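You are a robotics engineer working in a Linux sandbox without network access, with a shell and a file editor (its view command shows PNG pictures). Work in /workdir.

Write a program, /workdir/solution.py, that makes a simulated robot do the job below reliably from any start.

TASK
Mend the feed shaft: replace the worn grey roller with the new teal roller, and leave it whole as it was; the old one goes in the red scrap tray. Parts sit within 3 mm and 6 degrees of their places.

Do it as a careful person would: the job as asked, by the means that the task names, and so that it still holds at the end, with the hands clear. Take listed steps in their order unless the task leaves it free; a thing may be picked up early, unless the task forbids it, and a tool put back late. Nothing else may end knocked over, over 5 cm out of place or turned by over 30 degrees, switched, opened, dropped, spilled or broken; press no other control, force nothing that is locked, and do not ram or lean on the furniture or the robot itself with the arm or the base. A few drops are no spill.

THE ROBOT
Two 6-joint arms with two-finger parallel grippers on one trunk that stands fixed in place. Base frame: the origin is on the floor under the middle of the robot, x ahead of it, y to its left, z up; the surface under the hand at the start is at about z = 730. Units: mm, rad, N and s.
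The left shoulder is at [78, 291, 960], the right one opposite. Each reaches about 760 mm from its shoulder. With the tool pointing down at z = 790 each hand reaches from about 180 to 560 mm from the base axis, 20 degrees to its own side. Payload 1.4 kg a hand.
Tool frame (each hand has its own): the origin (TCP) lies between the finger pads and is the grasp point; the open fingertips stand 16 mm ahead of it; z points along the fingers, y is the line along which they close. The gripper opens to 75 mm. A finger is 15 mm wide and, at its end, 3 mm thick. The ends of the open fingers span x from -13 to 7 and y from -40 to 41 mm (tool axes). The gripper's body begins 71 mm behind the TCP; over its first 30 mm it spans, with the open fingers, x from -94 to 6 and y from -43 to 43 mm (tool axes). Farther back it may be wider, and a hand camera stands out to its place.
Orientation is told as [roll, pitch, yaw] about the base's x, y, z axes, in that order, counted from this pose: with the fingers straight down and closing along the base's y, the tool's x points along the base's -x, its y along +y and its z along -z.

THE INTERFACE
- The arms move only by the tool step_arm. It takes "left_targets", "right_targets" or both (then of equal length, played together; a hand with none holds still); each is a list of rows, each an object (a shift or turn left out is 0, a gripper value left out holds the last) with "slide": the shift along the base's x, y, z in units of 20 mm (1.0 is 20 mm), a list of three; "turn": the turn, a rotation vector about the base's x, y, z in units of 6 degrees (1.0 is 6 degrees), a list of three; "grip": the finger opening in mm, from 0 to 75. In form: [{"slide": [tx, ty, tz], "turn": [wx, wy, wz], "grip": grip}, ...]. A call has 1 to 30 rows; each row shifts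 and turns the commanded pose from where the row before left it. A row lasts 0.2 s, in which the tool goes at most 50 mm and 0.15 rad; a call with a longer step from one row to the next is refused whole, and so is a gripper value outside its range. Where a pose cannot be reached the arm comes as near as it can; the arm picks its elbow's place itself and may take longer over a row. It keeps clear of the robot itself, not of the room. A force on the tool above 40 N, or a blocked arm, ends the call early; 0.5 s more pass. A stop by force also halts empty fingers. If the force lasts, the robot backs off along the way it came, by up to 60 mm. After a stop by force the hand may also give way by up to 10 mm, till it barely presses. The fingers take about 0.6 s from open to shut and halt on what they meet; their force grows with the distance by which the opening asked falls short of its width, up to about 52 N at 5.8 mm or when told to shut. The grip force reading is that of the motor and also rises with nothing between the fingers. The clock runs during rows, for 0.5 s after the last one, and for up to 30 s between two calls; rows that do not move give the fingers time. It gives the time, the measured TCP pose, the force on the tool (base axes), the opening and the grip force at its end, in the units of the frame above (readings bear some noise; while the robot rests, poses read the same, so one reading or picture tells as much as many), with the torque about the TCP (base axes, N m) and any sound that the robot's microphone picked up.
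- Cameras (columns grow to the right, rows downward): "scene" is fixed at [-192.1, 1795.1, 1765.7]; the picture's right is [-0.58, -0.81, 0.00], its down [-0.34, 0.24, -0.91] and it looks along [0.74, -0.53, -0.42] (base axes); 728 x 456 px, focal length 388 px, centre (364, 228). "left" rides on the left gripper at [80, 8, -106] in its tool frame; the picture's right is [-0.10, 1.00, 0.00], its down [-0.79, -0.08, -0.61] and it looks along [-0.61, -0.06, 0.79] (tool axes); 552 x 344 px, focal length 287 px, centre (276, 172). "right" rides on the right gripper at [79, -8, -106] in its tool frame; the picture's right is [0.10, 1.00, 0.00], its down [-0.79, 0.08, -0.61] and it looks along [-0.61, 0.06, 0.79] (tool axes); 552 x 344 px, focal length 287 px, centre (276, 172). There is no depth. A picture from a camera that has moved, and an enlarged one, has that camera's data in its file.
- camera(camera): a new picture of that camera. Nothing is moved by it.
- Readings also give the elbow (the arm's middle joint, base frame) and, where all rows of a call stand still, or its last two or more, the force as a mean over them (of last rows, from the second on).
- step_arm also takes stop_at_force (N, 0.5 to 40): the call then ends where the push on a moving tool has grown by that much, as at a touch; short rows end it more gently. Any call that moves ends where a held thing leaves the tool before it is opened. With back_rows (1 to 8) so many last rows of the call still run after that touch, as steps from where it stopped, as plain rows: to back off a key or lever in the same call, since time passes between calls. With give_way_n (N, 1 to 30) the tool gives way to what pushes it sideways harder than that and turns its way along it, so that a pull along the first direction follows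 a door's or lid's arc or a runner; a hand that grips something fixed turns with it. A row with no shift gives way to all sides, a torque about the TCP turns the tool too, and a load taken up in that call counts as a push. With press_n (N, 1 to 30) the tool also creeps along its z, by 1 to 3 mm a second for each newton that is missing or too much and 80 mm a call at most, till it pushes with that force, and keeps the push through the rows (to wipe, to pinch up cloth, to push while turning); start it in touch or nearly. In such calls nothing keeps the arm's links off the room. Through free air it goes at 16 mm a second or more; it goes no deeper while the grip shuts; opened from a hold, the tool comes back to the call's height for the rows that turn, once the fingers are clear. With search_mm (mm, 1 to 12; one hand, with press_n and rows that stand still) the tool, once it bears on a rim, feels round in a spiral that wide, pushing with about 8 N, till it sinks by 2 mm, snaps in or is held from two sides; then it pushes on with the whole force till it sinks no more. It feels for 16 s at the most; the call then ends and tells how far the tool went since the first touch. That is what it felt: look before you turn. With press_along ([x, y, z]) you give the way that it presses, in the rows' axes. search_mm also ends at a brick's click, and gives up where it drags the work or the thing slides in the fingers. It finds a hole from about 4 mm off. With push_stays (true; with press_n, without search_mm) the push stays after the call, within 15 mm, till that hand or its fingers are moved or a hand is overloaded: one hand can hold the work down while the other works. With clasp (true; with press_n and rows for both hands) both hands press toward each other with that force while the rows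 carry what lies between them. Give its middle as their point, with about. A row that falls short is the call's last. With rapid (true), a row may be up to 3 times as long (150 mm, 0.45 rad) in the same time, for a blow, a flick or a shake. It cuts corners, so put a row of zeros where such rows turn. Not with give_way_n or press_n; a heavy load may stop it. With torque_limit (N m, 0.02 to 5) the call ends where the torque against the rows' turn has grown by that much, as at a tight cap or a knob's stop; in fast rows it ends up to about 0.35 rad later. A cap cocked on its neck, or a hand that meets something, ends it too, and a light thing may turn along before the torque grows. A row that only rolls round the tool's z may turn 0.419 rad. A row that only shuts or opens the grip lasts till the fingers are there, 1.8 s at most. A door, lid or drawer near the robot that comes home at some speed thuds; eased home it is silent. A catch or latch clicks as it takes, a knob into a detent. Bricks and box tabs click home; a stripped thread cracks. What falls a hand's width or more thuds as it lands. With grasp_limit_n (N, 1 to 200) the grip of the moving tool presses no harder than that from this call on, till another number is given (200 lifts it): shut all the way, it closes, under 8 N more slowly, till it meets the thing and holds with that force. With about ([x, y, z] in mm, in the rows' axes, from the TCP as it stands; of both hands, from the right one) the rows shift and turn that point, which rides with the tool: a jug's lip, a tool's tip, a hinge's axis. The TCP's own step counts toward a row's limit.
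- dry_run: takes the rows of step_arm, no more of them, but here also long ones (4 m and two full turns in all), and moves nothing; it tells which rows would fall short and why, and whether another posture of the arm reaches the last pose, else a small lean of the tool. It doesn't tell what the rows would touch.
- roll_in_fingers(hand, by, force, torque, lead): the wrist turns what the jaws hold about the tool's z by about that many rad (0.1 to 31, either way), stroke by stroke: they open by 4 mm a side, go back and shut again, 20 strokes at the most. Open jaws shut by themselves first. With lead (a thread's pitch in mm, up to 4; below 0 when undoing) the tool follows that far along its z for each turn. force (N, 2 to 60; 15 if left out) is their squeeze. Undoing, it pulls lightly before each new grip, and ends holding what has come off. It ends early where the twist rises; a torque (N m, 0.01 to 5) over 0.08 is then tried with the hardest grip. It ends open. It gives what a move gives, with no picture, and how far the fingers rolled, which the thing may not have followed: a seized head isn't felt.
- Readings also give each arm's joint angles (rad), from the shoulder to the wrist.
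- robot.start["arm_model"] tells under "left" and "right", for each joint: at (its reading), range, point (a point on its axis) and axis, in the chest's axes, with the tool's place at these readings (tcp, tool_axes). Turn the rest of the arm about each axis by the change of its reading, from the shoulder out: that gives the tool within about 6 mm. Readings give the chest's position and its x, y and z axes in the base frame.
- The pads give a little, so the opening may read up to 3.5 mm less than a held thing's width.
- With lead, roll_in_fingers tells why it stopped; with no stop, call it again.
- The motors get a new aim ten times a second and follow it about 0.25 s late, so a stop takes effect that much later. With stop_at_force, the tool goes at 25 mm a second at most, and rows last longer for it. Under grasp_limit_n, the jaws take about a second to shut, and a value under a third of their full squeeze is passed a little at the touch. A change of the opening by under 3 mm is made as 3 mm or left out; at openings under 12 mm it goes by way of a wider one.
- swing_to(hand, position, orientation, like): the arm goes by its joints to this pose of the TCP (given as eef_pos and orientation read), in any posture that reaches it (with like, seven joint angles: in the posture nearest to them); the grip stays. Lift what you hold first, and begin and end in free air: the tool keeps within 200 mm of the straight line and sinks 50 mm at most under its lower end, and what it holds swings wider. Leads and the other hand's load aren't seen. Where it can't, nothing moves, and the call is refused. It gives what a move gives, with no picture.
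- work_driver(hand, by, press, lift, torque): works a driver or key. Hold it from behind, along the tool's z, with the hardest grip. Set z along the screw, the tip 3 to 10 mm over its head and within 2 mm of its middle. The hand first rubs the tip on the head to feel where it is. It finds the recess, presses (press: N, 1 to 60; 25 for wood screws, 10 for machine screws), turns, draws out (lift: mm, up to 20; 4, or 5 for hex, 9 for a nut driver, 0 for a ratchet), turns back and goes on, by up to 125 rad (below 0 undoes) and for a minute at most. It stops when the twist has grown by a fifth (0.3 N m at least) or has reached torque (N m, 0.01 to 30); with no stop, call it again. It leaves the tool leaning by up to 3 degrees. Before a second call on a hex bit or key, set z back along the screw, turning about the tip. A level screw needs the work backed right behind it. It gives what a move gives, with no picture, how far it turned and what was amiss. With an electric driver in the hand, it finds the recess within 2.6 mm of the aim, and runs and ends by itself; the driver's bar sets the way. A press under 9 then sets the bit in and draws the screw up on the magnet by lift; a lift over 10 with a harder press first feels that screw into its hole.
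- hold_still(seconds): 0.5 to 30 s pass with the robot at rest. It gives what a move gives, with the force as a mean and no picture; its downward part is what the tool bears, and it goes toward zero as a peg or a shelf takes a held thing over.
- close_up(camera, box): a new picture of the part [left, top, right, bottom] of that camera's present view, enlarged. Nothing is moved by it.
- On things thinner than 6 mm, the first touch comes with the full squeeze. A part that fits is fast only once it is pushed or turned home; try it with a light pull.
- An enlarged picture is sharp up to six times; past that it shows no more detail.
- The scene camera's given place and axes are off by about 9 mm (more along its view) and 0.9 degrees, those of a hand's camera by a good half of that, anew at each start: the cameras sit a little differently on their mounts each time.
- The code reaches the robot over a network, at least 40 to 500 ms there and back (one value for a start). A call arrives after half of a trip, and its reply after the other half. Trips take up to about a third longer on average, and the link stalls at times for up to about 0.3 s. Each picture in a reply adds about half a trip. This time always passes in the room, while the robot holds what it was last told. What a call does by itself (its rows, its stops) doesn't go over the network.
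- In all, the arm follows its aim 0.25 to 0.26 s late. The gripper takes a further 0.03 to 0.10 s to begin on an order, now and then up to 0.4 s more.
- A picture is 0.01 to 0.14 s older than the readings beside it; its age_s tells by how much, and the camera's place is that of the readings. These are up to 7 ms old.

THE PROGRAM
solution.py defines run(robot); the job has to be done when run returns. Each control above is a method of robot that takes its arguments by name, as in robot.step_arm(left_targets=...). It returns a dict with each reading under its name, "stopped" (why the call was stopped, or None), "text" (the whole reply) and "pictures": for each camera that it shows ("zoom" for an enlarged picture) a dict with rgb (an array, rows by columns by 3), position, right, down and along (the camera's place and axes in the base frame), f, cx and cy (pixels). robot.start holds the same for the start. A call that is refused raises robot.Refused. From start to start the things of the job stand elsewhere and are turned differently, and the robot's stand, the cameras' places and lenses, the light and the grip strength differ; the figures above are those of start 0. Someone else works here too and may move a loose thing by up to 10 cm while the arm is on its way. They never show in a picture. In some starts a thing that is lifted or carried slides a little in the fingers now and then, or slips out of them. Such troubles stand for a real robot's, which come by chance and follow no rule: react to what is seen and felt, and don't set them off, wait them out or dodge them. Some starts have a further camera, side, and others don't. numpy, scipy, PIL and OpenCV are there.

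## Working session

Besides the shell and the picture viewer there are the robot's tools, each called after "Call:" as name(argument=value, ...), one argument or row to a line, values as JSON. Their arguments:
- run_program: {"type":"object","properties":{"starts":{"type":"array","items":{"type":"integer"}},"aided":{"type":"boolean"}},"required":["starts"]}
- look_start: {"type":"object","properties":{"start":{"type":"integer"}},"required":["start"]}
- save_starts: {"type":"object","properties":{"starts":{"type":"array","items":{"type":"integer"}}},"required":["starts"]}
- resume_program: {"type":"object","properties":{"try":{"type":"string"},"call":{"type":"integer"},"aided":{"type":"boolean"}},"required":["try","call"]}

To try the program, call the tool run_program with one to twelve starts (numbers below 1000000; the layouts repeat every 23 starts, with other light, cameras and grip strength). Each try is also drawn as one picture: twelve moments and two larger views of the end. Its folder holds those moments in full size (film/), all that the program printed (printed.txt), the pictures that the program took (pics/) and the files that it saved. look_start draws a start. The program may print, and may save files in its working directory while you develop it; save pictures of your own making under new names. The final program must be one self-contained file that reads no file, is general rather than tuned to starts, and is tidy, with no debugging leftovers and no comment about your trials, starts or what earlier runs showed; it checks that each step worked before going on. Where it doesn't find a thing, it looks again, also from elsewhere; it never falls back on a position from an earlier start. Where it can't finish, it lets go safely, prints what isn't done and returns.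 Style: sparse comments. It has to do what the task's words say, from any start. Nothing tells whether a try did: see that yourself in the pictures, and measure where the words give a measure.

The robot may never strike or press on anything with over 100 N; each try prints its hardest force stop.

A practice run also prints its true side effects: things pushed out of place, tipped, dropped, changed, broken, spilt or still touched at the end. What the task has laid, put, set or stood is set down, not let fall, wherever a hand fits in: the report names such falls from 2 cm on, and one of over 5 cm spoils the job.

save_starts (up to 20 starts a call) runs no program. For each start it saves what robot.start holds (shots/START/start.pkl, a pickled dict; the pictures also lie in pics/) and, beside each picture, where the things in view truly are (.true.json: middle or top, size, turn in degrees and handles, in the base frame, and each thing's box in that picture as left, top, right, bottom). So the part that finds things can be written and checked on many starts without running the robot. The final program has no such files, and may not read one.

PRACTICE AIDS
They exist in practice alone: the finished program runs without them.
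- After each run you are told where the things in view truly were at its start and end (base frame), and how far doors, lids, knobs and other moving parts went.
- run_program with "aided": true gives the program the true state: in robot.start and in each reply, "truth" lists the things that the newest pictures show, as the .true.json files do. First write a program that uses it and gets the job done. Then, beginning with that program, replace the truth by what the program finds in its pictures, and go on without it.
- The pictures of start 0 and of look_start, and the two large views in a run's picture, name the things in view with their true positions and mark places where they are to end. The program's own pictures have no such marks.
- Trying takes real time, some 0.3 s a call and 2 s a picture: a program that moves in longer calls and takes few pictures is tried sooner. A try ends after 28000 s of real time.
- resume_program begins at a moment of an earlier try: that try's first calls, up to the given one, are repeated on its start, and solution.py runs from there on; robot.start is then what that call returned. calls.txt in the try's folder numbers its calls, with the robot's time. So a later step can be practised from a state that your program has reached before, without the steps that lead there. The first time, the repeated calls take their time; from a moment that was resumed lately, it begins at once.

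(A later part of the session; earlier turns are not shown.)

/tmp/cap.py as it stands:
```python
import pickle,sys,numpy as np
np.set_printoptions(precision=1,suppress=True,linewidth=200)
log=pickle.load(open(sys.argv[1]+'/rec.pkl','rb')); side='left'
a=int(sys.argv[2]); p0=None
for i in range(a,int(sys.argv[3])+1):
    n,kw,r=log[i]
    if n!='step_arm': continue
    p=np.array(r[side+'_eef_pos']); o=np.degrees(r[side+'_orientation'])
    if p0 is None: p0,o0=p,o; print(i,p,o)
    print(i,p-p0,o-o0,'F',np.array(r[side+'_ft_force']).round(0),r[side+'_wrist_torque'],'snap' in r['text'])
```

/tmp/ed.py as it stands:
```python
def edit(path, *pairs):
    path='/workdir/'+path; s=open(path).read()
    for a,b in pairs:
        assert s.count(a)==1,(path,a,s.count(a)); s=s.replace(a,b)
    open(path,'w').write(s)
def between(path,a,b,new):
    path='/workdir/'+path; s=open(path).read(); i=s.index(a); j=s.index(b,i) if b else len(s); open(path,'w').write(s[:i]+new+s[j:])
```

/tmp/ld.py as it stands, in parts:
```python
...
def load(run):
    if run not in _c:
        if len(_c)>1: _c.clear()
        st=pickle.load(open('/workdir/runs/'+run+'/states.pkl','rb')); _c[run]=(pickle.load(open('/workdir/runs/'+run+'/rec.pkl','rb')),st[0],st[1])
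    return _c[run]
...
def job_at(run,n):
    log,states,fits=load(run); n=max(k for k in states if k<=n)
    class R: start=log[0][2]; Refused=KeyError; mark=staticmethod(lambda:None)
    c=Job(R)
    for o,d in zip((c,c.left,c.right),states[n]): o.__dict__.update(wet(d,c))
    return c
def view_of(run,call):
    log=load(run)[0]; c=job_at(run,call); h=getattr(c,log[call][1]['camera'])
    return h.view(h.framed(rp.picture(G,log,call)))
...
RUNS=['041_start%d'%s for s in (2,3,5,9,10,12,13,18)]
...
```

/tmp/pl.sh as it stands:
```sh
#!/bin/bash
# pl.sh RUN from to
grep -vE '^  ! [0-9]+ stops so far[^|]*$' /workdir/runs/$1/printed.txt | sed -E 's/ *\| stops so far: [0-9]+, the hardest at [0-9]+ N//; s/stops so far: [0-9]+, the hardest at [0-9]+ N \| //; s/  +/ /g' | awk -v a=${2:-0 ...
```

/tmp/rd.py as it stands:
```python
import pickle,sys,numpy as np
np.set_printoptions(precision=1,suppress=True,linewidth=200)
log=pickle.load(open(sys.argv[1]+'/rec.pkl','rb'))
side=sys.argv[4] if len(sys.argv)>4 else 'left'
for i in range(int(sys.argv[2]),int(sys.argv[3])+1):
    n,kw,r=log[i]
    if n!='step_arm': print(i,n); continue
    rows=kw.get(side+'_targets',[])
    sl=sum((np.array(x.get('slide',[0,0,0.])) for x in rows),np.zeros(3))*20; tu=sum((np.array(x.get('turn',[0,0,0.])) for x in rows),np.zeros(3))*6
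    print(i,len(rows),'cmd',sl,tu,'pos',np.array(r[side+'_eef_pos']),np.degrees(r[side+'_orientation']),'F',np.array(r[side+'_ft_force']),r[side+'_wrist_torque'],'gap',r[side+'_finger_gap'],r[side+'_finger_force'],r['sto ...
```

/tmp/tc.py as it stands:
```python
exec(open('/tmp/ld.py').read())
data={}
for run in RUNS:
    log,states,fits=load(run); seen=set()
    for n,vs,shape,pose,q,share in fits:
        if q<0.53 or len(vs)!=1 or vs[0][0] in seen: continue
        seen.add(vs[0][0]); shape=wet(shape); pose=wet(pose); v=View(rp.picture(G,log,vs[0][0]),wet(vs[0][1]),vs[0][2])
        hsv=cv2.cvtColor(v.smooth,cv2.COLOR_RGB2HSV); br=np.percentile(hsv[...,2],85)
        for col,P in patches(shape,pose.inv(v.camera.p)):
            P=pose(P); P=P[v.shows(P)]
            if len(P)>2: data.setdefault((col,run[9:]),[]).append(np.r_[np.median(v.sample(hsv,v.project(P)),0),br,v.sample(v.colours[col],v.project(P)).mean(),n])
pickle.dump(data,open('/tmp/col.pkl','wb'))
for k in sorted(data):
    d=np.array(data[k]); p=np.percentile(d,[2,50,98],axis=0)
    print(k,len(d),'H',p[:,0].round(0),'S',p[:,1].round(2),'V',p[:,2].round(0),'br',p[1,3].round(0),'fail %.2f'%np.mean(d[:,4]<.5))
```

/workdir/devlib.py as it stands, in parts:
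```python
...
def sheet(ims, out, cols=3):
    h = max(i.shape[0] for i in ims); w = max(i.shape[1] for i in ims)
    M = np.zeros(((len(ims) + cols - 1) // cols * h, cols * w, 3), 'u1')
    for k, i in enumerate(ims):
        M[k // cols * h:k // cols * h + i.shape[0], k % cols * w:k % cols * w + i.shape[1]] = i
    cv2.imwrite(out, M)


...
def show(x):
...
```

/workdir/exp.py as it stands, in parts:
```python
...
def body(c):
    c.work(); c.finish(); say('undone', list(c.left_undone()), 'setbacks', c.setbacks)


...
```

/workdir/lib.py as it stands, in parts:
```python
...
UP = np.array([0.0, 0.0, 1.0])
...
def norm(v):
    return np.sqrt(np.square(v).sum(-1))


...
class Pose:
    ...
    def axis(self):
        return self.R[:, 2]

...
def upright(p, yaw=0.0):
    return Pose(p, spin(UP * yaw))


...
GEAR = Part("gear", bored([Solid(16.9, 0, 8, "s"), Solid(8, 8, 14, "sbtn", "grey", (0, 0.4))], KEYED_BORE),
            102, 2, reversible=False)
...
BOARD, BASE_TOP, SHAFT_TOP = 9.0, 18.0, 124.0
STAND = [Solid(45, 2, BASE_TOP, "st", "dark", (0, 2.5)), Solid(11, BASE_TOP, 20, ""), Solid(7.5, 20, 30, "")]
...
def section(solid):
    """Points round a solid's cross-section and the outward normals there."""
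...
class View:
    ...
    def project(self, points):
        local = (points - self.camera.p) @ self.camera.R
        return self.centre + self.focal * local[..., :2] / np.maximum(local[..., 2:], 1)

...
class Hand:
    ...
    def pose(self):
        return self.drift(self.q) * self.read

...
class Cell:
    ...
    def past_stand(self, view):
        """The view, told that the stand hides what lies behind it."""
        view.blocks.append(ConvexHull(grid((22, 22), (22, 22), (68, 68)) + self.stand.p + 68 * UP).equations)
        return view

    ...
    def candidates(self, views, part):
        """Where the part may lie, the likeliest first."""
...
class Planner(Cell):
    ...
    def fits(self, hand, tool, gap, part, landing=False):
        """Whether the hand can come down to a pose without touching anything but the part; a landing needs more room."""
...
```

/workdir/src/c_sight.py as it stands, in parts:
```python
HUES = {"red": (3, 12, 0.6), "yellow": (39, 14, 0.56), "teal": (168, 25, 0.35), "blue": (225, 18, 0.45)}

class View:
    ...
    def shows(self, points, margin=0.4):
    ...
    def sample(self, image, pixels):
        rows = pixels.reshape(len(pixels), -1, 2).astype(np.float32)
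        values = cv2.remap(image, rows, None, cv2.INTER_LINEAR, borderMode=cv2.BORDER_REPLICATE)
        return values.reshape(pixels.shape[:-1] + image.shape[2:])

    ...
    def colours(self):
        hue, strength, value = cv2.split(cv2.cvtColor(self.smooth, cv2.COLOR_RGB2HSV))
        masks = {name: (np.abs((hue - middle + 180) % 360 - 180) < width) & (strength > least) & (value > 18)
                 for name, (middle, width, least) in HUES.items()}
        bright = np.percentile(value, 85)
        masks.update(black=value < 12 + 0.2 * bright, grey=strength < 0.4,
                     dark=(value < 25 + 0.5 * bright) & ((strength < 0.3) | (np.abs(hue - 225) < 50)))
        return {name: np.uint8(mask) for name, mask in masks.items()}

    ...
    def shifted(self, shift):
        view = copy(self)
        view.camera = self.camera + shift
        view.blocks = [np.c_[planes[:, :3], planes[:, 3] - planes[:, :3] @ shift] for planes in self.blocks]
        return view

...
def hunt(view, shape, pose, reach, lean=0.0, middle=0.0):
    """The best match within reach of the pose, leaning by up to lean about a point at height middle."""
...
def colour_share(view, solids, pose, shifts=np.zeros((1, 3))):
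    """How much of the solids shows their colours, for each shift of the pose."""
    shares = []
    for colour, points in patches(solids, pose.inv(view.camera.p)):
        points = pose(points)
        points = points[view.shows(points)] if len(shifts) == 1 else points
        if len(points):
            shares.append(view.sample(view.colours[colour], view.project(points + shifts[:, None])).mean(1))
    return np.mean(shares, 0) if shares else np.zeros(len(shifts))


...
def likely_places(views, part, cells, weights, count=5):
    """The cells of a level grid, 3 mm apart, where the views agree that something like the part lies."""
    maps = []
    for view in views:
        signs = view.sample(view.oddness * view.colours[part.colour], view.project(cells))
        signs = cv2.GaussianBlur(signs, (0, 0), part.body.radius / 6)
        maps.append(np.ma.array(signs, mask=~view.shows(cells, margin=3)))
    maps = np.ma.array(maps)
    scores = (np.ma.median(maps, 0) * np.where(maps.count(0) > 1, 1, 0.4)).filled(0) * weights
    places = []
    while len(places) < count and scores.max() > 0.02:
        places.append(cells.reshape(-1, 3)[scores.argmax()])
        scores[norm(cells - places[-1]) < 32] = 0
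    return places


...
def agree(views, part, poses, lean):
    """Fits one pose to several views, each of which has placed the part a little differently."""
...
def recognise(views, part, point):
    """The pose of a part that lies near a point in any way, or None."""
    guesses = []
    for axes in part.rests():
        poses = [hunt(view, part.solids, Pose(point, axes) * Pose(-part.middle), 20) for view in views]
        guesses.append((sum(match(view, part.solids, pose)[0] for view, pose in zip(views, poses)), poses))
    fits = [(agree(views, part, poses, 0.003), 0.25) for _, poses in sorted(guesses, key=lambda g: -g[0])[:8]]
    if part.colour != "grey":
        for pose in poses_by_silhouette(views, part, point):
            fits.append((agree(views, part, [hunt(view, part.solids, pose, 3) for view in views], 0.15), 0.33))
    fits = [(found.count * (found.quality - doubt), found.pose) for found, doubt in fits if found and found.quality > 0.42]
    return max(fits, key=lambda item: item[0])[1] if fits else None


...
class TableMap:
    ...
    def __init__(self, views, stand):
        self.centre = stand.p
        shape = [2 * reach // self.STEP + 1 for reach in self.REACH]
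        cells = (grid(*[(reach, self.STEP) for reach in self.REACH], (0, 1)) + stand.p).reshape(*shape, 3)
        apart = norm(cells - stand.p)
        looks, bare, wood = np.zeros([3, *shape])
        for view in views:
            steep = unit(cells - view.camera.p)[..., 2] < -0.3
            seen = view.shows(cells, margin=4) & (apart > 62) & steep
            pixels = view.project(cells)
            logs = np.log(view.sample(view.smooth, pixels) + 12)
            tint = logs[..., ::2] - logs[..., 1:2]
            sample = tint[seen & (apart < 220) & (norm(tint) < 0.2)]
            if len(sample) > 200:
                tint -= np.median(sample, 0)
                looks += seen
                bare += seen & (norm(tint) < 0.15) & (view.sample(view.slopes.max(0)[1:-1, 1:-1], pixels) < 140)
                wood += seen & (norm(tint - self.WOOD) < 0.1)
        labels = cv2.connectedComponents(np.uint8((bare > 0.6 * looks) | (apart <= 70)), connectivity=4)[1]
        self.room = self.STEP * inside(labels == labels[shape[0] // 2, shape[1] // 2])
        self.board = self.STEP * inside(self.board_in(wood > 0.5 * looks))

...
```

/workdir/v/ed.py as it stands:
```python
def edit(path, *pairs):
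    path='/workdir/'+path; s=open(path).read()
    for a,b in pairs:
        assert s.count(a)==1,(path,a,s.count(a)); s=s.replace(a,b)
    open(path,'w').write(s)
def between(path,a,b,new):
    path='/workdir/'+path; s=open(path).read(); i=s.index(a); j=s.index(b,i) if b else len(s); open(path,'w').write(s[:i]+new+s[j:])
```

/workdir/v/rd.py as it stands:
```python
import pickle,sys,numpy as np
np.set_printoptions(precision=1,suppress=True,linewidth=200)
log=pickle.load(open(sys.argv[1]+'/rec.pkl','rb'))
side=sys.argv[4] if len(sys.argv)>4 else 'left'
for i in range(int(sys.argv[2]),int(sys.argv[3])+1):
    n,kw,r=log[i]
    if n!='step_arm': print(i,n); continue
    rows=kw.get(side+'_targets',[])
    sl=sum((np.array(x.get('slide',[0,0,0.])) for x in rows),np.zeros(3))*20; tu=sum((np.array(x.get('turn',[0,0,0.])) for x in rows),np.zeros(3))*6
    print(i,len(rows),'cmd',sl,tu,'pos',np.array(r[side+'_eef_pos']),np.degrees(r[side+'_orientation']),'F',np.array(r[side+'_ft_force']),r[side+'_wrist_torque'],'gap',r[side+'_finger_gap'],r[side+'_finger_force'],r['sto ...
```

```bash
cd /workdir; python3 /tmp/rd.py runs/041_start5 427 440 | cut -c1-170; python3 /tmp/rd.py runs/041_start13 386 397 | cut -c1-170; /tmp/pl.sh 041_start13 508 9999 | grep -E 'heard|press_cap|Setback|undone'; /tmp/pl.sh 041_start5 471 9999 | grep -E 'heard|press_cap|Setback|undone';  python3 /tmp/cap.py runs/041_start13 330 342; python3 /tmp/cap.py runs/041_start12 335 345;  python3 /tmp/cap.py runs/041_start3 381 388
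```

```text
427 4 cmd [11.3 -3.9 -0.2] [-0.  0. -0.] pos [458.1  81.3 861.8] [ -6.4 -28.  -17.9] F [-3.2  2.1  0.3] [0.0, 0.0, -0.03] gap 37.0 0.1 
428 1 cmd [-11.3   4.7   1.4] [ 2.5 -1.5  2.4] pos [445.6  86.8 860.1] [ -3.5 -27.9 -17.1] F [ 3.4 -1.3 -0.1] [0.04, 0.05, -0.03] gap 37.0 0.0 
429 4 cmd [11.3 -3.9 -0.2] [-0.  0. -0.] pos [458.5  81.1 863.1] [ -3.7 -28.6 -16.9] F [-3.4  2.2 -0.7] [-0.01, -0.01, -0.01] gap 37.0 0.1 
430 1 cmd [-11.6   4.9   0.5] [ 1.8 -0.8  0.3] pos [447.1  87.4 861.3] [ -1.2 -28.2 -17.8] F [ 4.  -3.  -0.9] [0.0, 0.06, -0.02] gap 37.0 0.0 
431 4 cmd [11.3 -3.9 -0.2] [-0.  0. -0.] pos [458.2  83.  863.2] [ -1.3 -28.7 -17.6] F [-3.2  1.2 -0.5] [-0.06, 0.01, -0.02] gap 37.0 0.0 
432 3 cmd [0. 0. 0.] [0. 0. 0.] pos [457.4  83.1 862.2] [ -1.3 -28.7 -17.6] F [ 1.7 -0.7  1. ] [0.04, 0.0, 0.02] gap 16.0 57.5 
433 0 cmd [0. 0. 0.] [0. 0. 0.] pos [457.5  83.  862.1] [ -1.3 -28.7 -17.6] F [-0.4 -0.5  0.9] [0.02, 0.04, 0.0] gap 16.0 58.5 
434 5 cmd [ 3.7 -2.2  4.5] [-0.9 -1.1  0.1] pos [457.9  83.1 863. ] [ -1.4 -28.6 -17.5] F [ 1.1 -1.6 -4.2] [0.08, 0.1, 0.01] gap 16.0 58.0 
435 4 cmd [ 3.3 -1.8  4.3] [-0.5 -0.9 -0.1] pos [458.1  82.6 863.5] [ -1.4 -28.7 -17.6] F [ -1.6   0.5 -10.6] [0.04, 0.03, -0.01] gap 16.0 57.8 
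436 4 cmd [ 3.3 -1.8  4.4] [-0.5 -0.9 -0.1] pos [458.2  82.9 864.2] [ -1.5 -28.7 -17.5] F [ -0.4   0.8 -14.4] [0.05, 0.01, 0.0] gap 16.0 57.6 
437 0 cmd [0. 0. 0.] [0. 0. 0.] pos [458.   82.8 864.3] [ -1.5 -28.7 -17.5] F [  0.3   0.3 -14.4] [0.07, 0.06, 0.04] gap 16.0 57.9 
438 4 cmd [ 3.2 -1.7  4.4] [-0.5 -0.9 -0.1] pos [457.6  82.4 865.4] [ -1.5 -28.5 -17.6] F [ -0.7   0.9 -18.1] [0.05, 0.04, -0.03] gap 16.0 57.7 
439 4 cmd [ 3.1 -1.7  4.5] [-0.5 -0.9 -0.1] pos [457.9  83.1 865.9] [ -1.6 -28.6 -17.5] F [ -0.3   0.  -18.6] [0.04, 0.03, 0.03] gap 16.0 57.8 
440 4 cmd [ 3.2 -1.7  4.6] [-0.5 -0.9 -0.1] pos [476.7  74.3 888.4] [ -2.7 -34.2 -17.1] F [-0.4  0.3 -0.8] [0.0, 0.03, 0.02] gap 16.0 58.1 
386 close_up
387 3 cmd [ 17.  -33.6  -1. ] [-1.6  0.5 -0.3] pos [434.9  63.8 868.2] [  7.1 -30.2 -66.3] F [-3.7  3.4  0. ] [-0.02, -0.07, -0.03] gap 36.7 0.0 
388 5 cmd [  5.7 -10.6  -0.1] [-0. -0.  0.] pos [440.5  52.  869. ] [  6.8 -30.4 -66.5] F [-3.2  1.8 -0.3] [-0.06, -0.04, -0.03] gap 36.7 0.1 
389 3 cmd [0. 0. 0.] [0. 0. 0.] pos [440.   51.6 869. ] [  6.3 -30.6 -66.3] F [-1.7  1.   0.4] [0.01, 0.01, 0.0] gap 15.7 59.8 
390 0 cmd [0. 0. 0.] [0. 0. 0.] pos [440.1  51.6 869.1] [  6.3 -30.6 -66.3] F [-1.   0.7  0.7] [-0.02, -0.03, -0.02] gap 15.7 59.5 
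391 5 cmd [ 4.  -3.3  5.9] [-0.8 -1.3 -0.1] pos [439.8  50.6 869.7] [  6.4 -30.5 -66.4] F [-0.8  0.1 -1.2] [-0.03, 0.11, -0.01] gap 15.7 59.2 
392 4 cmd [ 3.1 -2.2  4.5] [-0.6 -0.9 -0. ] pos [440.7  51.1 870.3] [  6.4 -30.7 -66.4] F [-1.1  1.  -9.1] [-0.03, -0.02, -0.05] gap 15.7 60.2 
393 5 cmd [ 3.3 -2.2  4.7] [-0.6 -0.9 -0. ] pos [440.7  50.7 871.3] [  6.6 -30.8 -66.5] F [ 4.  -2.7 -7.3] [0.05, 0.12, 0.0] gap 15.7 59.9 
394 0 cmd [0. 0. 0.] [0. 0. 0.] pos [440.8  50.8 871.4] [  6.8 -30.8 -66.5] F [ 4.8 -4.  -8.1] [0.04, 0.11, -0.03] gap 15.7 60.1 
395 5 cmd [ 3.1 -2.2  4.7] [-0.6 -0.9 -0. ] pos [441.1  51.2 871.9] [  6.6 -30.6 -66.4] F [ -1.    0.8 -14.6] [-0.02, -0.01, -0.02] gap 15.8 60.6 
396 5 cmd [ 3.2 -2.2  4.8] [-0.6 -0.9 -0. ] pos [440.9  51.2 872.8] [  6.7 -30.5 -66.2] F [  0.2  -0.5 -18.1] [0.01, -0.02, -0.05] gap 15.8 59.9 
397 5 cmd [ 3.  -2.1  4.8] [-0.6 -0.9 -0. ] pos [457.9  40.4 893.1] [ 10.2 -35.  -68.3] F [ 0.3 -1.1 -0.9] [0.03, 0.06, -0.01] gap 15.8 60.2 
[558] press_cap L
Setback: the cap hasn't snapped home
[585] press_cap L
 ! 595 heard: snap 
[609] undone [] setbacks 6
[492] press_cap L
Setback: the cap hasn't snapped home
[522] press_cap L
 ! 530 heard: snap 
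[544] undone [] setbacks 3
330 [422.5  59.6 904.4] [  2.1 -16.1 -38.4]
330 [0. 0. 0.] [0. 0. 0.] F [-2.  2.  0.] [0.02, -0.03, -0.04] False
332 [ 20.8 -16.2 -10.5] [ 0.3 -0.6  0.1] F [-5.  3. -1.] [-0.05, 0.01, -0.07] False
333 [ 19.8 -15.  -18.6] [ 0.2 -0.3  0.2] F [ 0. -1.  1.] [-0.04, 0.02, -0.02] False
334 [ 19.7 -14.4 -23.8] [0.5 0.2 0.4] F [ 0. -0.  7.] [-0.03, 0.08, 0.0] False
335 [ 18.5 -13.7 -25.3] [0.5 0.  0.5] F [ 2. -1. 14.] [0.02, 0.1, 0.01] False
336 [ 17.1 -13.5 -27.2] [0.5 0.5 0.4] F [ 0.  0. 20.] [0.01, 0.16, -0.02] False
337 [ 16.6 -13.6 -28.6] [0.3 0.6 0.4] F [-3.  2. 24.] [-0.06, 0.11, -0.01] False
338 [ 14.7 -12.5 -31.5] [0.2 1.  0.4] F [-1.  1. 26.] [-0.01, 0.17, -0.02] False
339 [ 14.3 -11.7 -35.3] [0.2 1.5 0.5] F [ 0. -0. 30.] [-0.04, 0.13, 0.02] False
340 [ 13.6 -12.1 -36.1] [0.1 1.8 0.4] F [-3.  2. 33.] [-0.16, 0.11, 0.0] False
341 [ 16.4 -14.4 -27.1] [0.1 0.4 0.5] F [-2.  1. 15.] [0.04, 0.05, -0.02] False
342 [ 16.7 -12.6  -9.6] [0.5 1.  0.5] F [ 0.  1. -2.] [-0.05, 0.0, -0.01] False
335 [453.6 -56.7 906.6] [  0.3 -30.7 -44.1]
335 [0. 0. 0.] [0. 0. 0.] F [-4.  3. -1.] [0.0, 0.01, 0.02] False
337 [ 18.6 -20.4 -13.1] [ 0.3 -0.7 -0.4] F [-4.  4. -0.] [0.0, 0.02, 0.01] False
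338 [ 17.9 -20.1 -19.8] [ 0.3 -0.3 -0.4] F [-0.  1.  1.] [0.02, 0.03, -0.01] False
339 [ 19.1 -21.9 -14. ] [ 0.8 -0.8 -0.3] F [-2.  2. -2.] [-0.02, -0.01, -0.05] False
340 [ 18.  -22.6 -19.6] [ 0.8 -0.6 -0.3] F [-0.  1.  1.] [0.0, 0.04, -0.01] False
341 [ 16.9 -22.5 -24.2] [ 0.9 -1.1 -0.1] F [ 1. -1. 11.] [0.06, 0.11, -0.04] False
342 [ 16.8 -22.2 -25.7] [ 0.9 -0.8  0. ] F [-4.  4. 12.] [0.04, 0.04, 0.01] False
343 [ 17.2 -21.  -27.4] [ 0.9 -0.5  0.1] F [-5.  5. 19.] [0.06, 0.03, 0.01] False
344 [ 14.3 -20.4 -31.4] [ 1.  -0.2 -0.1] F [-4.  4. 24.] [0.0, 0.02, -0.03] True
345 [ 19.9 -24.8   0.5] [ 1.  -1.5  0.2] F [-3.  3. -2.] [-0.02, -0.05, 0.0] False
381 [447.6 -69.9 906.9] [ -0.9 -30.6 -46.5]
381 [0. 0. 0.] [0. 0. 0.] F [-2.  2. -0.] [0.01, 0.07, -0.05] False
383 [ 17.6 -16.9 -14.4] [0.1 0.1 0.1] F [-5.  6. -1.] [0.0, 0.03, -0.03] False
384 [ 16.3 -16.7 -24. ] [0.1 0.5 0.1] F [-3.  3. -0.] [0.0, 0.05, -0.01] False
385 [ 16.3 -17.5 -26.3] [0.8 0.2 0. ] F [ 3. -2.  9.] [0.05, 0.02, -0.04] False
386 [ 15.7 -17.2 -28.1] [ 0.9  0.2 -0.1] F [-4.  4. 11.] [-0.02, 0.05, -0.04] False
387 [ 15.9 -16.2 -30.5] [ 0.9  0.4 -0.1] F [-0.  1. 19.] [0.09, 0.04, 0.01] True
388 [ 17.4 -17.5  -4.3] [0.6 0.2 0.1] F [ 0. -0. -1.] [-0.03, -0.03, -0.01] False
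```

```bash
cd /workdir; grep -h -A0 'feel_down' runs/041_start*/printed.txt | wc -l; for s in 2 3 5 9 10 12 13; do echo == $s; /tmp/pl.sh 041_start$s | grep -E 'feel_down|put_on|Setback' | cut -c1-95 | head -40 | awk '/put_on/{printf "\n%s", $0; next} /Setback/{printf "\n  %s", $0; next} {match($0,/<\[[^]]*\]/); z=substr($0,RSTART,RLENGTH); printf " %s%s", $1, z}'; echo; done
```

```text
106
== 2

  Setback: the spacer slipped out of the left hand
[205] put_on R [223]<[-0.7 -0.8 48.3] [224]<[-1.1 -1. 29.1]
[315] put_on L [329]<[ 0.7 -0. 60.2]
[344] put_on L [362]<[-1.2 -0.6 76.8]
[377] put_on L [395]<[ -0.3 -0.1 102.1]
[410] put_on L [428]<[ 1.2 0.5 117. ]
  Setback: the cap hasn't snapped home
== 3

[189] put_on L [203]<[ 0.7 -0.8 49.9] [204]<[ 0.2 -0.3 29.8]
  Setback: the spacer isn't where it was
[256] put_on L [282]<[ 0.1 0.7 60.8]
[295] put_on L [309]<[-0.2 1.1 77.1]
[324] put_on L [346]<[ 0.5 -1.8 100.6]
[361] put_on L [375]<[ 0. -0.1 117.3]
== 5

[183] put_on R [201]<[ 0.1 -0.2 49.2] [202]<[ 0.6 -0.4 28.6]
[215] put_on L [229]<[-0.6 -1. 61.5]
[242] put_on L [256]<[-0.2 -0.4 77.2]
[271] put_on L [285]<[ 0.6 1.9 102.4]
[298] put_on L [312]<[ -1.3 3.1 125.6] [334]<[ -5.1 -0.3 124.4] [356]<[ -5.9 1.5 117.1]
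  Setback: the cap hasn't snapped home
  Setback: the cap hasn't snapped home
[465] put_on L [479]<[ 1.7 -1.8 120.8] [489]<[ -1.1 -0.6 117.9]
  Setback: the cap hasn't snapped home
== 9

  Setback: something is in the way of the gear
  Setback: the spacer slipped out of the left hand
  Setback: the new teal roller isn't where it was
[246] put_on R
  Setback: the left hand didn't get where it should
  Setback: the new teal roller isn't where it was
[313] put_on L [327]<[ 0.6 2.2 104.6] [328]<[ 0.3 1.6 103.8] [330]<[ 1.8 2.9 101.8] [332]<[ 2.4 3.4 100.1] [334]<[ 3.2 5.7 97.2]
[351] put_on L [365]<[ 0.1 0.2 60.4]
[380] put_on L [394]<[ 0.7 -0.6 77.8]
  Setback: the gear isn't where it was
[447] put_on L [473]<[ 3. 6.3 123.4] [491]<[ -1. -12.7 97.2]
  Setback: the gear isn't on its seat
  Setback: the gear wasn't found
  Setback: the gear wasn't found
  Setback: the gear is out of reach
  Setback: the gear is out of reach
  Setback: the gear is out of reach
== 10

  Setback: the new teal roller isn't where it was
  Setback: the new teal roller isn't where it was
  Setback: the new teal roller isn't where it was
  Setback: the new teal roller isn't where it was
  Setback: the new teal roller isn't where it was
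  Setback: the new teal roller isn't where it was
  Setback: the new teal roller isn't where it was
  Setback: the new teal roller isn't where it was
  Setback: the new teal roller isn't where it was
  Setback: the new teal roller isn't where it was
[373] put_on L [387]<[-0.4 0.3 49.2] [388]<[-0.6 0.5 29.9]
[401] put_on L [415]<[ 0.5 -1. 60.3]
[430] put_on L [444]<[-0.8 -0.1 77.5]
[459] put_on L [481]<[ -1.3 2.4 101.4]
[498] put_on L [512]<[ -0.5 0.9 117.6]
  Setback: the cap hasn't snapped home
  Setback: the cap hasn't snapped home
== 12

[202] put_on L [216]<[ 0.8 -0.2 50. ] [217]<[ 0.3 0. 30.2]
[230] put_on L [244]<[ 1.2 1. 60.5]
[261] put_on L [275]<[ 0.2 -1.6 74.9]
[288] put_on L [302]<[ 0.7 1.5 100.7]
[315] put_on L [329]<[ -0.8 -1.3 116.1]
== 13

[184] put_on L [198]<[-1.4 1. 96.7] [199]<[-1.5 0.9 93.3] [201]<[-1.3 0.4 62.8] [203]<[-1.7 0.7 36.6] [205]<[-2.2 0.5 30.2]
  Setback: the new teal roller isn't on its seat
[227] put_on L [241]<[ 0.9 -1.2 61.8]
[256] put_on L [270]<[ 1. -1. 77.8]
[283] put_on L [297]<[ 1. -0.8 102.7]
[310] put_on L [324]<[ 0.6 -0.2 117.6]
  Setback: the cap hasn't snapped home
  Setback: the cap hasn't snapped home
[422] put_on L [440]<[ -0.6 0.4 117.8]
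  Setback: the cap hasn't snapped home
  Setback: the cap hasn't snapped home
[541] put_on L [555]<[ 1.3 -0.5 117.3]
  Setback: the cap hasn't snapped home
```

```bash
cd /workdir; /tmp/pl.sh 041_start9 55 130 | cut -c1-150; echo ...; /tmp/pl.sh 041_start9 205 312 | cut -c1-200; echo ...; /tmp/pl.sh 041_start9 396 446 | cut -c1-150
```

```text
 ! 58 heard: pop 
[60] pull_cap q [] F [-0. 1. 0.] gap 15.7
[65] set_down L <[443.3 170.7 730. ] tilt [0. 0.1] yaw -139>
[67] see_load <[ 3.2 -4. 18.1] tilt [-14.4 24.9] z-0.86 yaw 120> q [0.97 0.99] F [-0. 0. 1.] gap 15.7
 ! 69 stopped in row 9 ( []
[69] touch_down 1.7 q [] F [-0. -1. 1.] gap 15.7
[72] sight True <[445.4 169.8 733.2] tilt [0. 0.1] yaw -139> q [0.94] F [ 1. 0. -2.] gap 35.7
[72] take_off gear
[75] sight_stand q [0.84] F [0. 0. 2.] gap 53.7
[78] close_on q [] F [0. 0. 1.] gap 32.7
[81] set_down L <[471.7 -40. 730.1] tilt [0.2 0.2] yaw -159>
[83] see_load <[ 9.2 -16.3 8.8] tilt [-26.7 46.7] z-0.34 yaw 120> q [0.31 0.83 0.33] F [-1. 0. 2.] gap 32.7
 ! 84 stopped in row 7 (left hand): the force on the tool passed its limit at 40 N (the readings are from after the stop) 
 ! 85 stopped in row 2 ( []
 ! 86 stopped in row 2 ( []
 ! 87 stopped in row 2 ( []
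[87] touch_down 21.3 q [] F [-1. 1. 15.] gap 32.7
Setback: something is in the way of the gear
[87] recover
[95] find_stand <[431.4 73. 729.1] tilt [0.3 0.2] yaw -165> [290.04 200.59 734. ] 3 q [0.97 0.94]
[95] set_down L <[597.8 4.8 744.8] tilt [ 13.1 -14.5] yaw -168>
[97] see_load <[ 9.6 -16.5 8.4] tilt [-26.7 46.7] z-0.34 yaw 120> q [0.77 0.58] F [-2. 1. 1.] gap 32.7
 ! 99 stopped in row 5 ( []
 ! 100 stopped in row 6 ( []
[100] touch_down 0.7 q [] F [ 1. -1. 0.] gap 32.7
[102] find gear
[107] inspect True <[596.4 11.2 740.5] tilt [-0. -0.] yaw 171> q [0.39 0.45 0.28]
[107] take_off feed
[110] sight_stand q [0.69] F [ 1. -1. 2.] gap 43.7
[115] close_on q [] F [-2. 1. 0.] gap 23.1
[118] set_down L <[472.4 -38.9 730. ] tilt [-0.2 -0.2] yaw -149>
[120] see_load <[ 2.4 -6.8 24.9] tilt [-9.5 27.1] z-0.86 yaw 109> q [0.72 0.73] F [ 0. -0. 2.] gap 23.1
 ! 122 stopped in row 6 ( []
 ! 123 stopped in row 5 ( []
[123] touch_down 1.2 q [] F [-3. 3. 1.] gap 23.0
[126] sight True <[472.5 -37.9 731.5] tilt [-0.1 -0.2] yaw -149> q [0.86] F [ 4. -4. -2.] gap 43.0
[126] take_off spacer
[129] sight_stand q [0.69] F [-2. 1. 2.] gap 35.0
...
[206] see_load <[-4.7 7.3 18.9] tilt [ 2.3 -40.3] z-0.71 yaw -87> q [0.12 0.23 0.23] F [-1. 1. -2.] gap 27.6
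[206] set_down R <[613.2 -51.8 740.6] tilt [5.4 3.9] yaw 124>
[208] see_load <[-3.7 7.3 18.8] tilt [ 2.4 -40.3] z-0.71 yaw -86> q [0.64 0.61] F [-3. -2. 0.] gap 27.6
 ! 210 stopped in row 2 ( []
 ! 211 stopped in row 2 ( []
 ! 212 stopped in row 8 ( []
[212] touch_down -2.2 q [] F [-1. 0. 2.] gap 27.6
[215] sight True <[610.9 -52.8 738.8] tilt [5.1 4.2] yaw 129> q [0.44] F [ 1. -0. -2.] gap 47.6
[215] pick R teal G(yaw -130 pitch 41)
[218] sight False None q [0.39] F [-1. -0. 1.] gap 57.6
Setback: the new teal roller isn't where it was
[218] recover
[228] seated False q [0.23]
[228] find_stand <[431. 73. 729.4] tilt [0.3 0. ] yaw -165> [285.12 199.05 734. ] 0 q [0.95 0.96 0.23]
[228] find teal
[234] inspect True <[614.8 -56.7 736.1] tilt [-0. 0.1] yaw 125> q [0.42 0.3 0.3 ]
[234] pick R teal G(yaw -90 pitch 36)
[238] sight True <[611.3 -50.9 736.6] tilt [0.1 0.2] yaw 127> q [0.66] F [-4. -2. 1.] gap 47.6
[244] close_on q [] F [1. 0. 2.] gap 27.5
[246] see_load <[-4.1 9.8 27.1] tilt [ 0.3 -33.9] z-0.81 yaw -90> q [0.19 0.27 0.28] F [-1. -1. -2.] gap 27.5
[246] put_on R
 ! 249 left hand out of reach, approached as far as the arm can: row 10 (row 10: the arm would meet the other arm; short by 17.0 mm and 0.035 rad) 
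 ! 250 left hand out of reach, approached as far as the arm can: row 2 (row 2: the arm would meet the other arm; short by 26.0 mm and 0.052 rad) 
Setback: the left hand didn't get where it should
[250] recover
 ! 253 right hand out of reach, approached as far as the arm can: row 1 (row 1: the arm would meet the other arm; short by 7.0 mm and 0.0 rad) 
[259] find_stand <[430.3 73.1 729.5] tilt [0.4 0.1] yaw -165> [285.12 199.05 734. ] 0 q [0.96 0.97]
[259] set_down R <[402.3 -10.9 730. ] tilt [ 0. -0.] yaw 120>
[262] see_load <[-4.2 9.4 27.3] tilt [ 0.2 -33.9] z-0.81 yaw -90> q [0.23 0.22 0.22] F [0. 0. 2.] gap 27.5
 ! 264 stopped in row 10 []
[264] touch_down -2.0 q [] F [-2. -1. 0.] gap 27.5
[267] sight True <[401.1 -10.5 728. ] tilt [0. 0.] yaw 120> q [0.62] F [ 2. 2. -1.] gap 47.5
[267] pick L teal G(yaw -180 pitch 10)
[271] sight False None q [0.2] F [ 0. -0. 2.] gap 55.8
Setback: the new teal roller isn't where it was
[271] recover
[280] seated False q [0.19]
[280] find_stand <[430. 73.2 729.4] tilt [ 0.3 -0. ] yaw -165> [285.12 199.05 734. ] 0 q [1. 0.95 0.19]
[280] find teal
[285] inspect True <[351.1 27.3 727. ] tilt [-6.3 -8.9] yaw 150> q [0.21 0.35 0.24]
[285] pick L teal G(yaw -246 pitch 5)
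[289] sight True <[348.3 31. 730.8] tilt [-6.9 -8.5] yaw 147> q [0.41] F [ 0. -0. 0.] gap 55.8
[295] close_on q [] F [-2. 5. 2.] gap 32.2
[297] see_load <[-3.2 -0.6 23.4] tilt [5.5 1.8] z-0.99 yaw -78> q [0.42 0.21 0.21] F [ 1. -1. -1.] gap 32.2
[297] set_down L <[402.5 186.5 731. ] tilt [-1.7 -5.2] yaw -133>
[299] see_load <[-3.2 -0.6 23.4] tilt [5.5 1.8] z-0.99 yaw -78> q [0.25 0.13 0.16] F [-2. -0. 1.] gap 32.2
 ! 301 stopped in row 9 ( []
[301] touch_down -0.2 q [] F [-2. 1. 2.] gap 32.2
[304] sight True <[409.1 186.7 730.7] tilt [-1.7 -5.2] yaw -133> q [0.4] F [ 0. -0. -2.] gap 52.1
[304] pick L teal G(yaw 90 pitch 36)
[307] sight True <[409.7 186.7 728.9] tilt [-1.6 -5.2] yaw -132> q [0.42] F [-0. 0. 3.] gap 48.1
[311] close_on q [] F [-0. 0. 4.] gap 27.6
...
[397] sight_stand q [0.67] F [ 2. -3. -1.] gap 43.0
[397] seated True q [0.88]
[397] pick L gear G(yaw -220 pitch 30)
[401] sight False None q [0.2] F [-4. 3. 1.] gap 54.0
Setback: the gear isn't where it was
[401] recover
 ! 402 left hand out of reach, approached as far as the arm can: row 2 (row 2: the arm is stretched; short by 8.0 mm and 0.0 rad) | stopped in row 3 (
[410] seated False q [0.31]
[410] find_stand <[431.3 67.9 729.3] tilt [0.4 0.5] yaw -165> [285.12 199.05 734. ] 3 q [0.94 0.95 0.31]
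[410] find gear
[415] inspect True <[595.9 10.1 739.7] tilt [-0. -0.] yaw 14> q [0.46 0.35 0.21]
[415] pick L gear G(yaw 10 pitch 52)
[418] sight True <[597.9 13.5 739.8] tilt [-0. -0.] yaw 14> q [0.74] F [ 0. -1. 1.] gap 54.0
[424] close_on q [] F [ 2. -2. -1.] gap 31.9
[426] see_load <[-5.3 -1.1 15.1] tilt [49. 8.4] z-0.50 yaw 9> q [0.75 0.96] F [ 0. -0. -1.] gap 31.8
[426] set_down L <[571.3 11.9 739. ] tilt [0. 0.] yaw -79>
[428] see_load <[-5.4 -0.1 14.9] tilt [49. 8.4] z-0.50 yaw 9> q [0.93 0.96] F [ 1. -1. 1.] gap 31.8
 ! 430 stopped in row 2 ( []
 ! 431 stopped in row 7 ( []
[431] touch_down 2.6 q [] F [-1. 0. 1.] gap 31.8
[434] sight True <[572.2 11.7 740.4] tilt [ 0. -0.] yaw -79> q [0.93] F [ 3. -2. -1.] gap 51.8
[434] pick L gear G(yaw 80 pitch 30)
[437] sight True <[574.6 12.4 739.3] tilt [ 0. -0.] yaw -79> q [0.69] F [-8. 5. 0.] gap 54.8
[445] close_on q [] F [-4. 5. 1.] gap 32.4
```

```bash
cd /workdir; /tmp/pl.sh 041_start9 446 640 | cut -c1-150 | grep -v gauge; python3 /tmp/tc.py | grep -E "grey|dark|teal|blue"
```

```text
[447] see_load <[ -2.3 -15.1 10.5] tilt [ 9.2 53.1] z-0.34 yaw 80> q [0.44 0.67 0.37] F [-5. 4. -0.] gap 32.4
[447] put_on L
[451] sight_stand q [0.72] F [-0. 1. 1.] gap 74.5
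[453] see_load <[ -4.2 -17.1 10. ] tilt [ 9.2 53.1] z-0.34 yaw 80> q [0.79 0.47] F [ 2. -0. 0.] gap 32.4
 ! 473 the left tool went since the first touch: [0.1, -0.3, -1.7] 
[473] feel_down <[ 3. 6.3 123.4] tilt [ 1.1 -5.4] yaw -3> q [] F [1. 1. 8.] gap 32.4
[475] see_load <[ -3.2 -25.6 8.4] tilt [ 9.2 53.1] z-0.34 yaw 80> q [0.39 0.55 0.57] F [-0. -0. -2.] gap 32.4
 ! 491 the left tool went since the first touch: [-0.3, 13.9, -26.5] | stopped in row 3 (left hand): it sank and bears again, or is held from two side
[491] feel_down <[ -1. -12.7 97.2] tilt [-0.4 -2. ] yaw -1> q [] F [-1. 3. 2.] gap 32.2
[494] sight_stand q [0.61] F [ 2. 0. -1.] gap 52.2
[494] seated False q [0.36]
Setback: the gear isn't on its seat
[494] recover
[504] seated False q [0.37]
[504] find_stand <[429.8 68.1 728.8] tilt [0.4 0. ] yaw -165> [285.12 199.05 734. ] 3 q [0.94 0.92 0.37]
[504] find gear
[513] inspect False [427.44 68.66 741. ] q []
[532] inspect False [380. 75. 739.] q [0.55 0.14 0.19]
[536] inspect False [419. 117. 739.] q [0.45 0.18 0.42]
[543] inspect False [443. 18. 739.] q [0.16 0.37 0.24]
[548] inspect False [386. 42. 739.] q [0.22 0.24 0.23]
[552] inspect False [452. 114. 739.] q [0.49 0.45 0.35]
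Setback: the gear wasn't found
[552] recover
[561] seated False q [0.31]
[561] find_stand <[430.5 67.9 728.8] tilt [0.3 0. ] yaw -165> [285.12 199.05 734. ] 3 q [0.95 0.92 0.31]
[561] find gear
[570] inspect False [427.44 68.66 741. ] q []
[589] inspect False [380. 54. 739.] q [0.28 0.15 0.23]
[593] inspect False [410. 114. 739.] q [0.22 0.23 0.21]
[600] inspect False [434. 18. 739.] q [0.27 0.15 0.21]
[605] inspect False [383. 87. 739.] q [0.2 0.29 0.26]
[609] inspect False [443. 117. 739.] q [0.2 0.33 0.28]
Setback: the gear wasn't found
[609] recover
[618] seated False q [0.31]
[618] find_stand <[430.7 67.8 729. ] tilt [0.3 0. ] yaw -165> [285.12 199.05 734. ] 3 q [0.95 0.93 0.31]
[618] find gear
[627] inspect False [427.44 68.66 741. ] q []
('blue', '10') 22 H [223. 225. 232.] S [0.45 0.69 0.74] V [ 41.  97. 147.] br 192.0 fail 0.05
('blue', '12') 21 H [221. 224. 232.] S [0.4  0.59 0.71] V [ 45.  92. 134.] br 232.0 fail 0.05
('blue', '13') 50 H [223. 224. 227.] S [0.34 0.62 0.72] V [ 42.  79. 134.] br 191.0 fail 0.06
('blue', '18') 12 H [221. 222. 228.] S [0.43 0.67 0.73] V [ 55. 141. 164.] br 224.0 fail 0.00
('blue', '2') 21 H [221. 223. 226.] S [0.42 0.63 0.74] V [ 52.  98. 129.] br 210.0 fail 0.00
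('blue', '3') 21 H [107. 225. 238.] S [0.22 0.6  0.7 ] V [ 33.  66. 122.] br 190.0 fail 0.05
('blue', '5') 40 H [222. 225. 232.] S [0.35 0.61 0.74] V [ 25.  79. 150.] br 203.0 fail 0.05
('blue', '9') 14 H [223. 225. 231.] S [0.46 0.61 0.7 ] V [ 51.  84. 138.] br 205.0 fail 0.00
('dark', '10') 60 H [221. 226. 256.] S [0.12 0.19 0.23] V [23. 42. 67.] br 191.0 fail 0.00
('dark', '12') 38 H [ 40. 217. 262.] S [0.04 0.06 0.08] V [18. 43. 60.] br 207.0 fail 0.00
('dark', '13') 65 H [210. 216. 228.] S [0.05 0.13 0.23] V [ 22.  42. 103.] br 184.0 fail 0.00
('dark', '18') 22 H [202. 213. 222.] S [0.06 0.13 0.21] V [22. 54. 85.] br 216.0 fail 0.00
('dark', '2') 45 H [202. 212. 228.] S [0.03 0.1  0.19] V [29. 42. 66.] br 206.0 fail 0.00
('dark', '3') 45 H [ 22. 232. 286.] S [0.03 0.05 0.11] V [19. 38. 49.] br 195.0 fail 0.00
('dark', '5') 65 H [178. 221. 246.] S [0.06 0.11 0.15] V [24. 48. 81.] br 203.0 fail 0.00
('dark', '9') 59 H [ 21. 247. 303.] S [0.04 0.06 0.09] V [ 29.  44. 113.] br 211.0 fail 0.00
('grey', '10') 47 H [  7.  30. 344.] S [0.05 0.13 0.24] V [ 34.  55. 159.] br 193.0 fail 0.00
('grey', '12') 46 H [18. 34. 41.] S [0.18 0.25 0.34] V [ 40.  69. 157.] br 230.0 fail 0.00
('grey', '13') 75 H [25. 35. 56.] S [0.06 0.19 0.23] V [ 40.  64. 137.] br 187.0 fail 0.00
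('grey', '18') 29 H [22. 37. 63.] S [0.09 0.15 0.28] V [ 34.  59. 168.] br 220.0 fail 0.00
('grey', '2') 47 H [28. 36. 60.] S [0.08 0.21 0.26] V [ 40.  71. 128.] br 208.0 fail 0.00
('grey', '3') 46 H [19. 30. 36.] S [0.22 0.3  0.4 ] V [ 32.  51. 151.] br 188.0 fail 0.02
('grey', '5') 82 H [23. 35. 44.] S [0.13 0.18 0.29] V [ 36.  68. 192.] br 204.0 fail 0.00
('grey', '9') 58 H [ 20.  29. 263.] S [0.05 0.26 0.34] V [ 34.  73. 222.] br 209.0 fail 0.02
('teal', '10') 69 H [169. 177. 182.] S [0.76 0.81 0.89] V [18. 37. 85.] br 198.0 fail 0.00
('teal', '12') 40 H [165. 170. 173.] S [0.77 0.81 0.86] V [24. 56. 78.] br 207.0 fail 0.00
('teal', '13') 63 H [167. 173. 177.] S [0.76 0.81 0.88] V [27. 46. 92.] br 187.0 fail 0.02
('teal', '18') 9 H [ 23. 166. 169.] S [0.06 0.75 0.79] V [ 56.  79. 107.] br 226.0 fail 0.33
('teal', '2') 44 H [166. 171. 177.] S [0.77 0.82 0.86] V [39. 55. 72.] br 208.0 fail 0.00
('teal', '3') 48 H [161. 170. 170.] S [0.75 0.83 0.86] V [24. 38. 76.] br 201.0 fail 0.00
('teal', '5') 69 H [168. 175. 177.] S [0.78 0.81 0.86] V [34. 61. 96.] br 206.0 fail 0.00
('teal', '9') 45 H [154. 169. 175.] S [0.69 0.79 0.84] V [21. 43. 67.] br 213.0 fail 0.00
```

```bash
cd /workdir; cat > /tmp/tq.py <<'EOF'
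exec(open('/tmp/ld.py').read())
run='041_start9'; log=load(run)[0]
calls=[i for i in range(513,530) if log[i][0]=='camera'][:6]; print(calls)
c=job_at(run,calls[-1]); views=[c.past_stand(view_of(run,i)) for i in calls]
ims=[]
for v in views:
    im=v.rgb[...,::-1].copy(); u=v.project(np.array([399,196,739.])); cv2.circle(im,tuple(int(x) for x in u),25,(0,255,0),1)
    ims.append(im)
sheet(ims,'/workdir/v/a.png',3)
print(c.candidates(views,GEAR))
EOF
python3 /tmp/tq.py
```

```text
[516, 518, 520, 523, 525, 527]
[array([380.,  75., 739.]), array([419., 117., 739.]), array([443.,  18., 739.]), array([386.,  42., 739.]), array([452., 114., 739.])]
```

View /workdir/v/a.png

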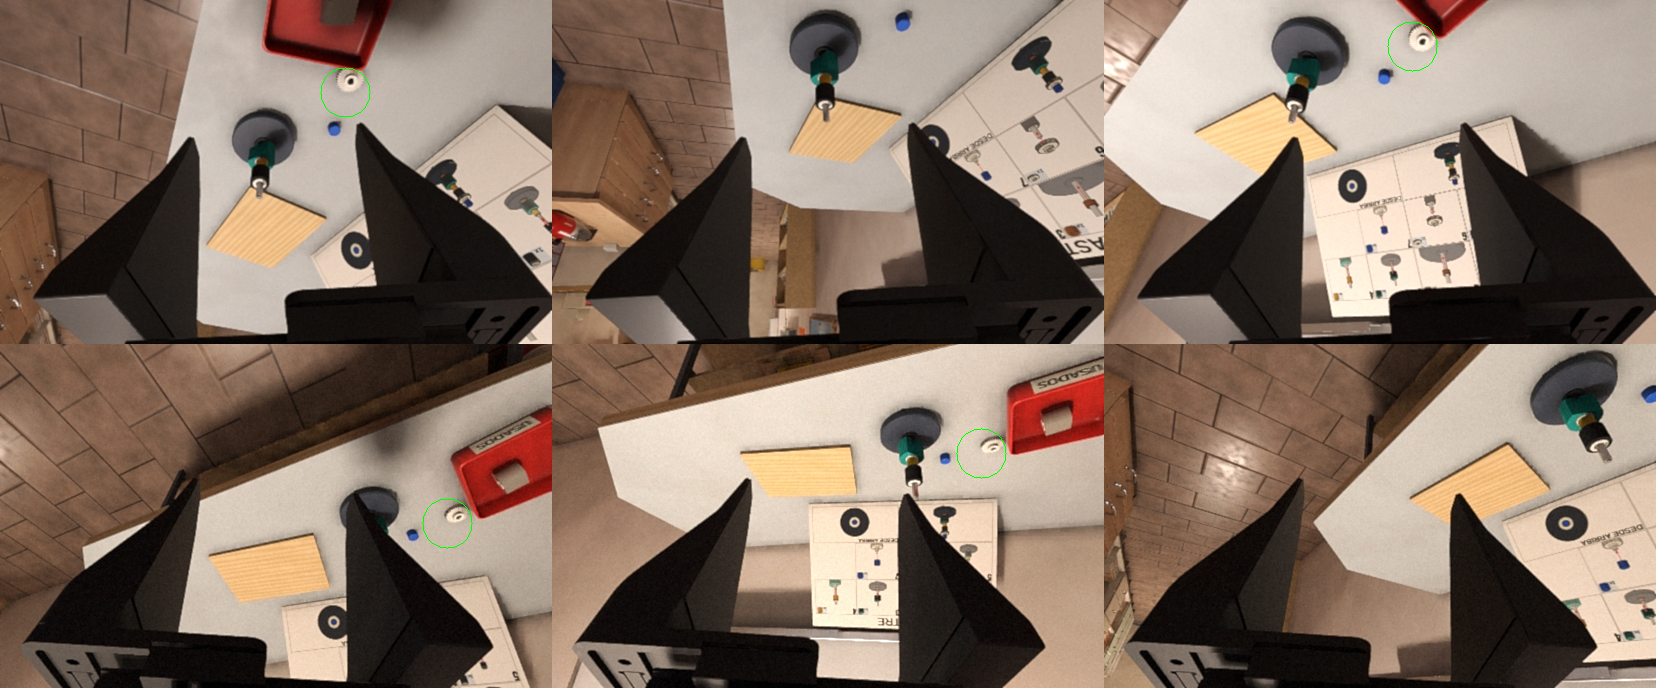

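```bash
cd /workdir; cat > /tmp/e1.py <<'EOF'
exec(open('/tmp/ed.py').read())
edit('src/c_sight.py',
('"blue": (225, 18, 0.45)}','"blue": (225, 18, 0.38)}'),
('''        masks = {name: (np.abs((hue - middle + 180) % 360 - 180) < width) & (strength > least) & (value > 18)
''','''        lit = (value > 18) | (value > 6) & (strength > 0.7)
        masks = {name: lit & (np.abs((hue - middle + 180) % 360 - 180) < width) & (strength > least)
'''),
('grey=strength < 0.4,','grey=strength < 0.43,'),
('''    return np.mean(shares, 0) if shares else np.zeros(len(shifts))''',
 '''    return np.minimum(np.mean(shares, 0), shares[0] + 0.2) if shares else np.zeros(len(shifts))'''),
('''    """How much of the solids shows their colours, for each shift of the pose."""''',
 '''    """How much of the solids, above all the first, shows their colours, for each shift of the pose."""'''),
('''        signs = view.sample(view.oddness * view.colours[part.colour], view.project(cells))
        signs = cv2.GaussianBlur(signs, (0, 0), part.body.radius / 6)
        maps.append(np.ma.array(signs, mask=~view.shows(cells, margin=3)))
''','''        seen = view.shows(cells, margin=4)
        signs = seen * view.sample(view.oddness * view.colours[part.colour], view.project(cells))
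        maps.append(np.ma.array(cv2.GaussianBlur(signs, (0, 0), part.body.radius / 6), mask=~seen))
'''),
('''            fits.append((agree(views, part, [hunt(view, part.solids, pose, 3) for view in views], 0.15), 0.33))
''','''            found = agree(views, part, [hunt(view, part.solids, pose, 3) for view in views], 0.15)
            fits.append((found, 0.33 if found and 0.19 < abs(found.pose.axis[2]) < 0.98 else 0.45))
'''),
)
EOF
python3 /tmp/e1.py; ./build.sh; cat > /tmp/tq.py <<'EOF'
exec(open('/tmp/ld.py').read())
def based(c,view):
    view=view.shifted(0*UP); rim=section(STAND[0])[0][::12]
    view.blocks.append(ConvexHull(c.stand(np.vstack([rim+z*UP for z in (0,BASE_TOP)]))).equations); return view
for run in RUNS:
    log=load(run)[0]; cams=[i for i in range(1,len(log)) if log[i][0]=='camera']
    scans=[cams[k:k+6] for k in range(len(cams)-5) if [log[i][1]['camera'] for i in cams[k:k+6]]==['left']*3+['right']*3 and cams[k+5]-cams[k]<14 and cams[k]>30 and all(log[i][0]!='close_up' for i in range(cams[k],cams[k+5]))]
    for calls in scans[:3]:
        c=job_at(run,calls[-1]); views=[c.past_stand(view_of(run,i)) for i in calls]
        places=dict(c.places); c.last_seen={}
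        if run[9:]=='9' and calls[0]>500: places[GEAR]=upright([388,207,730])
        out=[]
        for part,pl in places.items():
            c.places={k:v for k,v in places.items() if k is not part}
            cs=c.candidates([based(c,v) for v in views] if part.colour not in HUES else views,part); d=[norm((p-pl(part.middle))[:2]) for p in cs]
            k=int(np.argmin(d)) if d else -1
            out.append('%s:%s'%(show(part),'%d(%.0f)'%(k,d[k]) if d and d[k]<30 else 'MISS '+str([p[:2] for p in cs])))
        print(run[4:],calls[0],*out)
EOF
python3 /tmp/tq.py
```

```text
start2 135 teal:0(5) cap:0(1) gear:MISS [array([689.,  48.]), array([560., 456.]), array([557., 189.]), array([578., 429.]), array([626., 384.])] feed:MISS [array([560., 438.]), array([674.,  51.]), array([629., 369.]), array([584., 414.]), array([599., 381.])]
start9 155 teal:0(8) cap:0(4) gear:MISS [array([716., 150.]), array([590., 309.]), array([593., 570.]), array([530., 429.]), array([ 695., -348.])] feed:3(19)
start9 516 cap:0(4) grey:MISS [array([704., 153.]), array([584., 558.]), array([518., 420.]), array([740., 183.]), array([590., 300.])] gear:MISS [array([719., 153.]), array([590., 570.]), array([524., 426.]), array([599., 303.]), array([ 695., -348.])]
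start9 573 cap:0(4) grey:MISS [array([698., 147.]), array([578., 306.]), array([731., 144.]), array([ 674., -345.]), array([740., 195.])] gear:MISS [array([713., 147.]), array([587., 306.]), array([ 686., -348.]), array([581., 570.]), array([728., 420.])]
```

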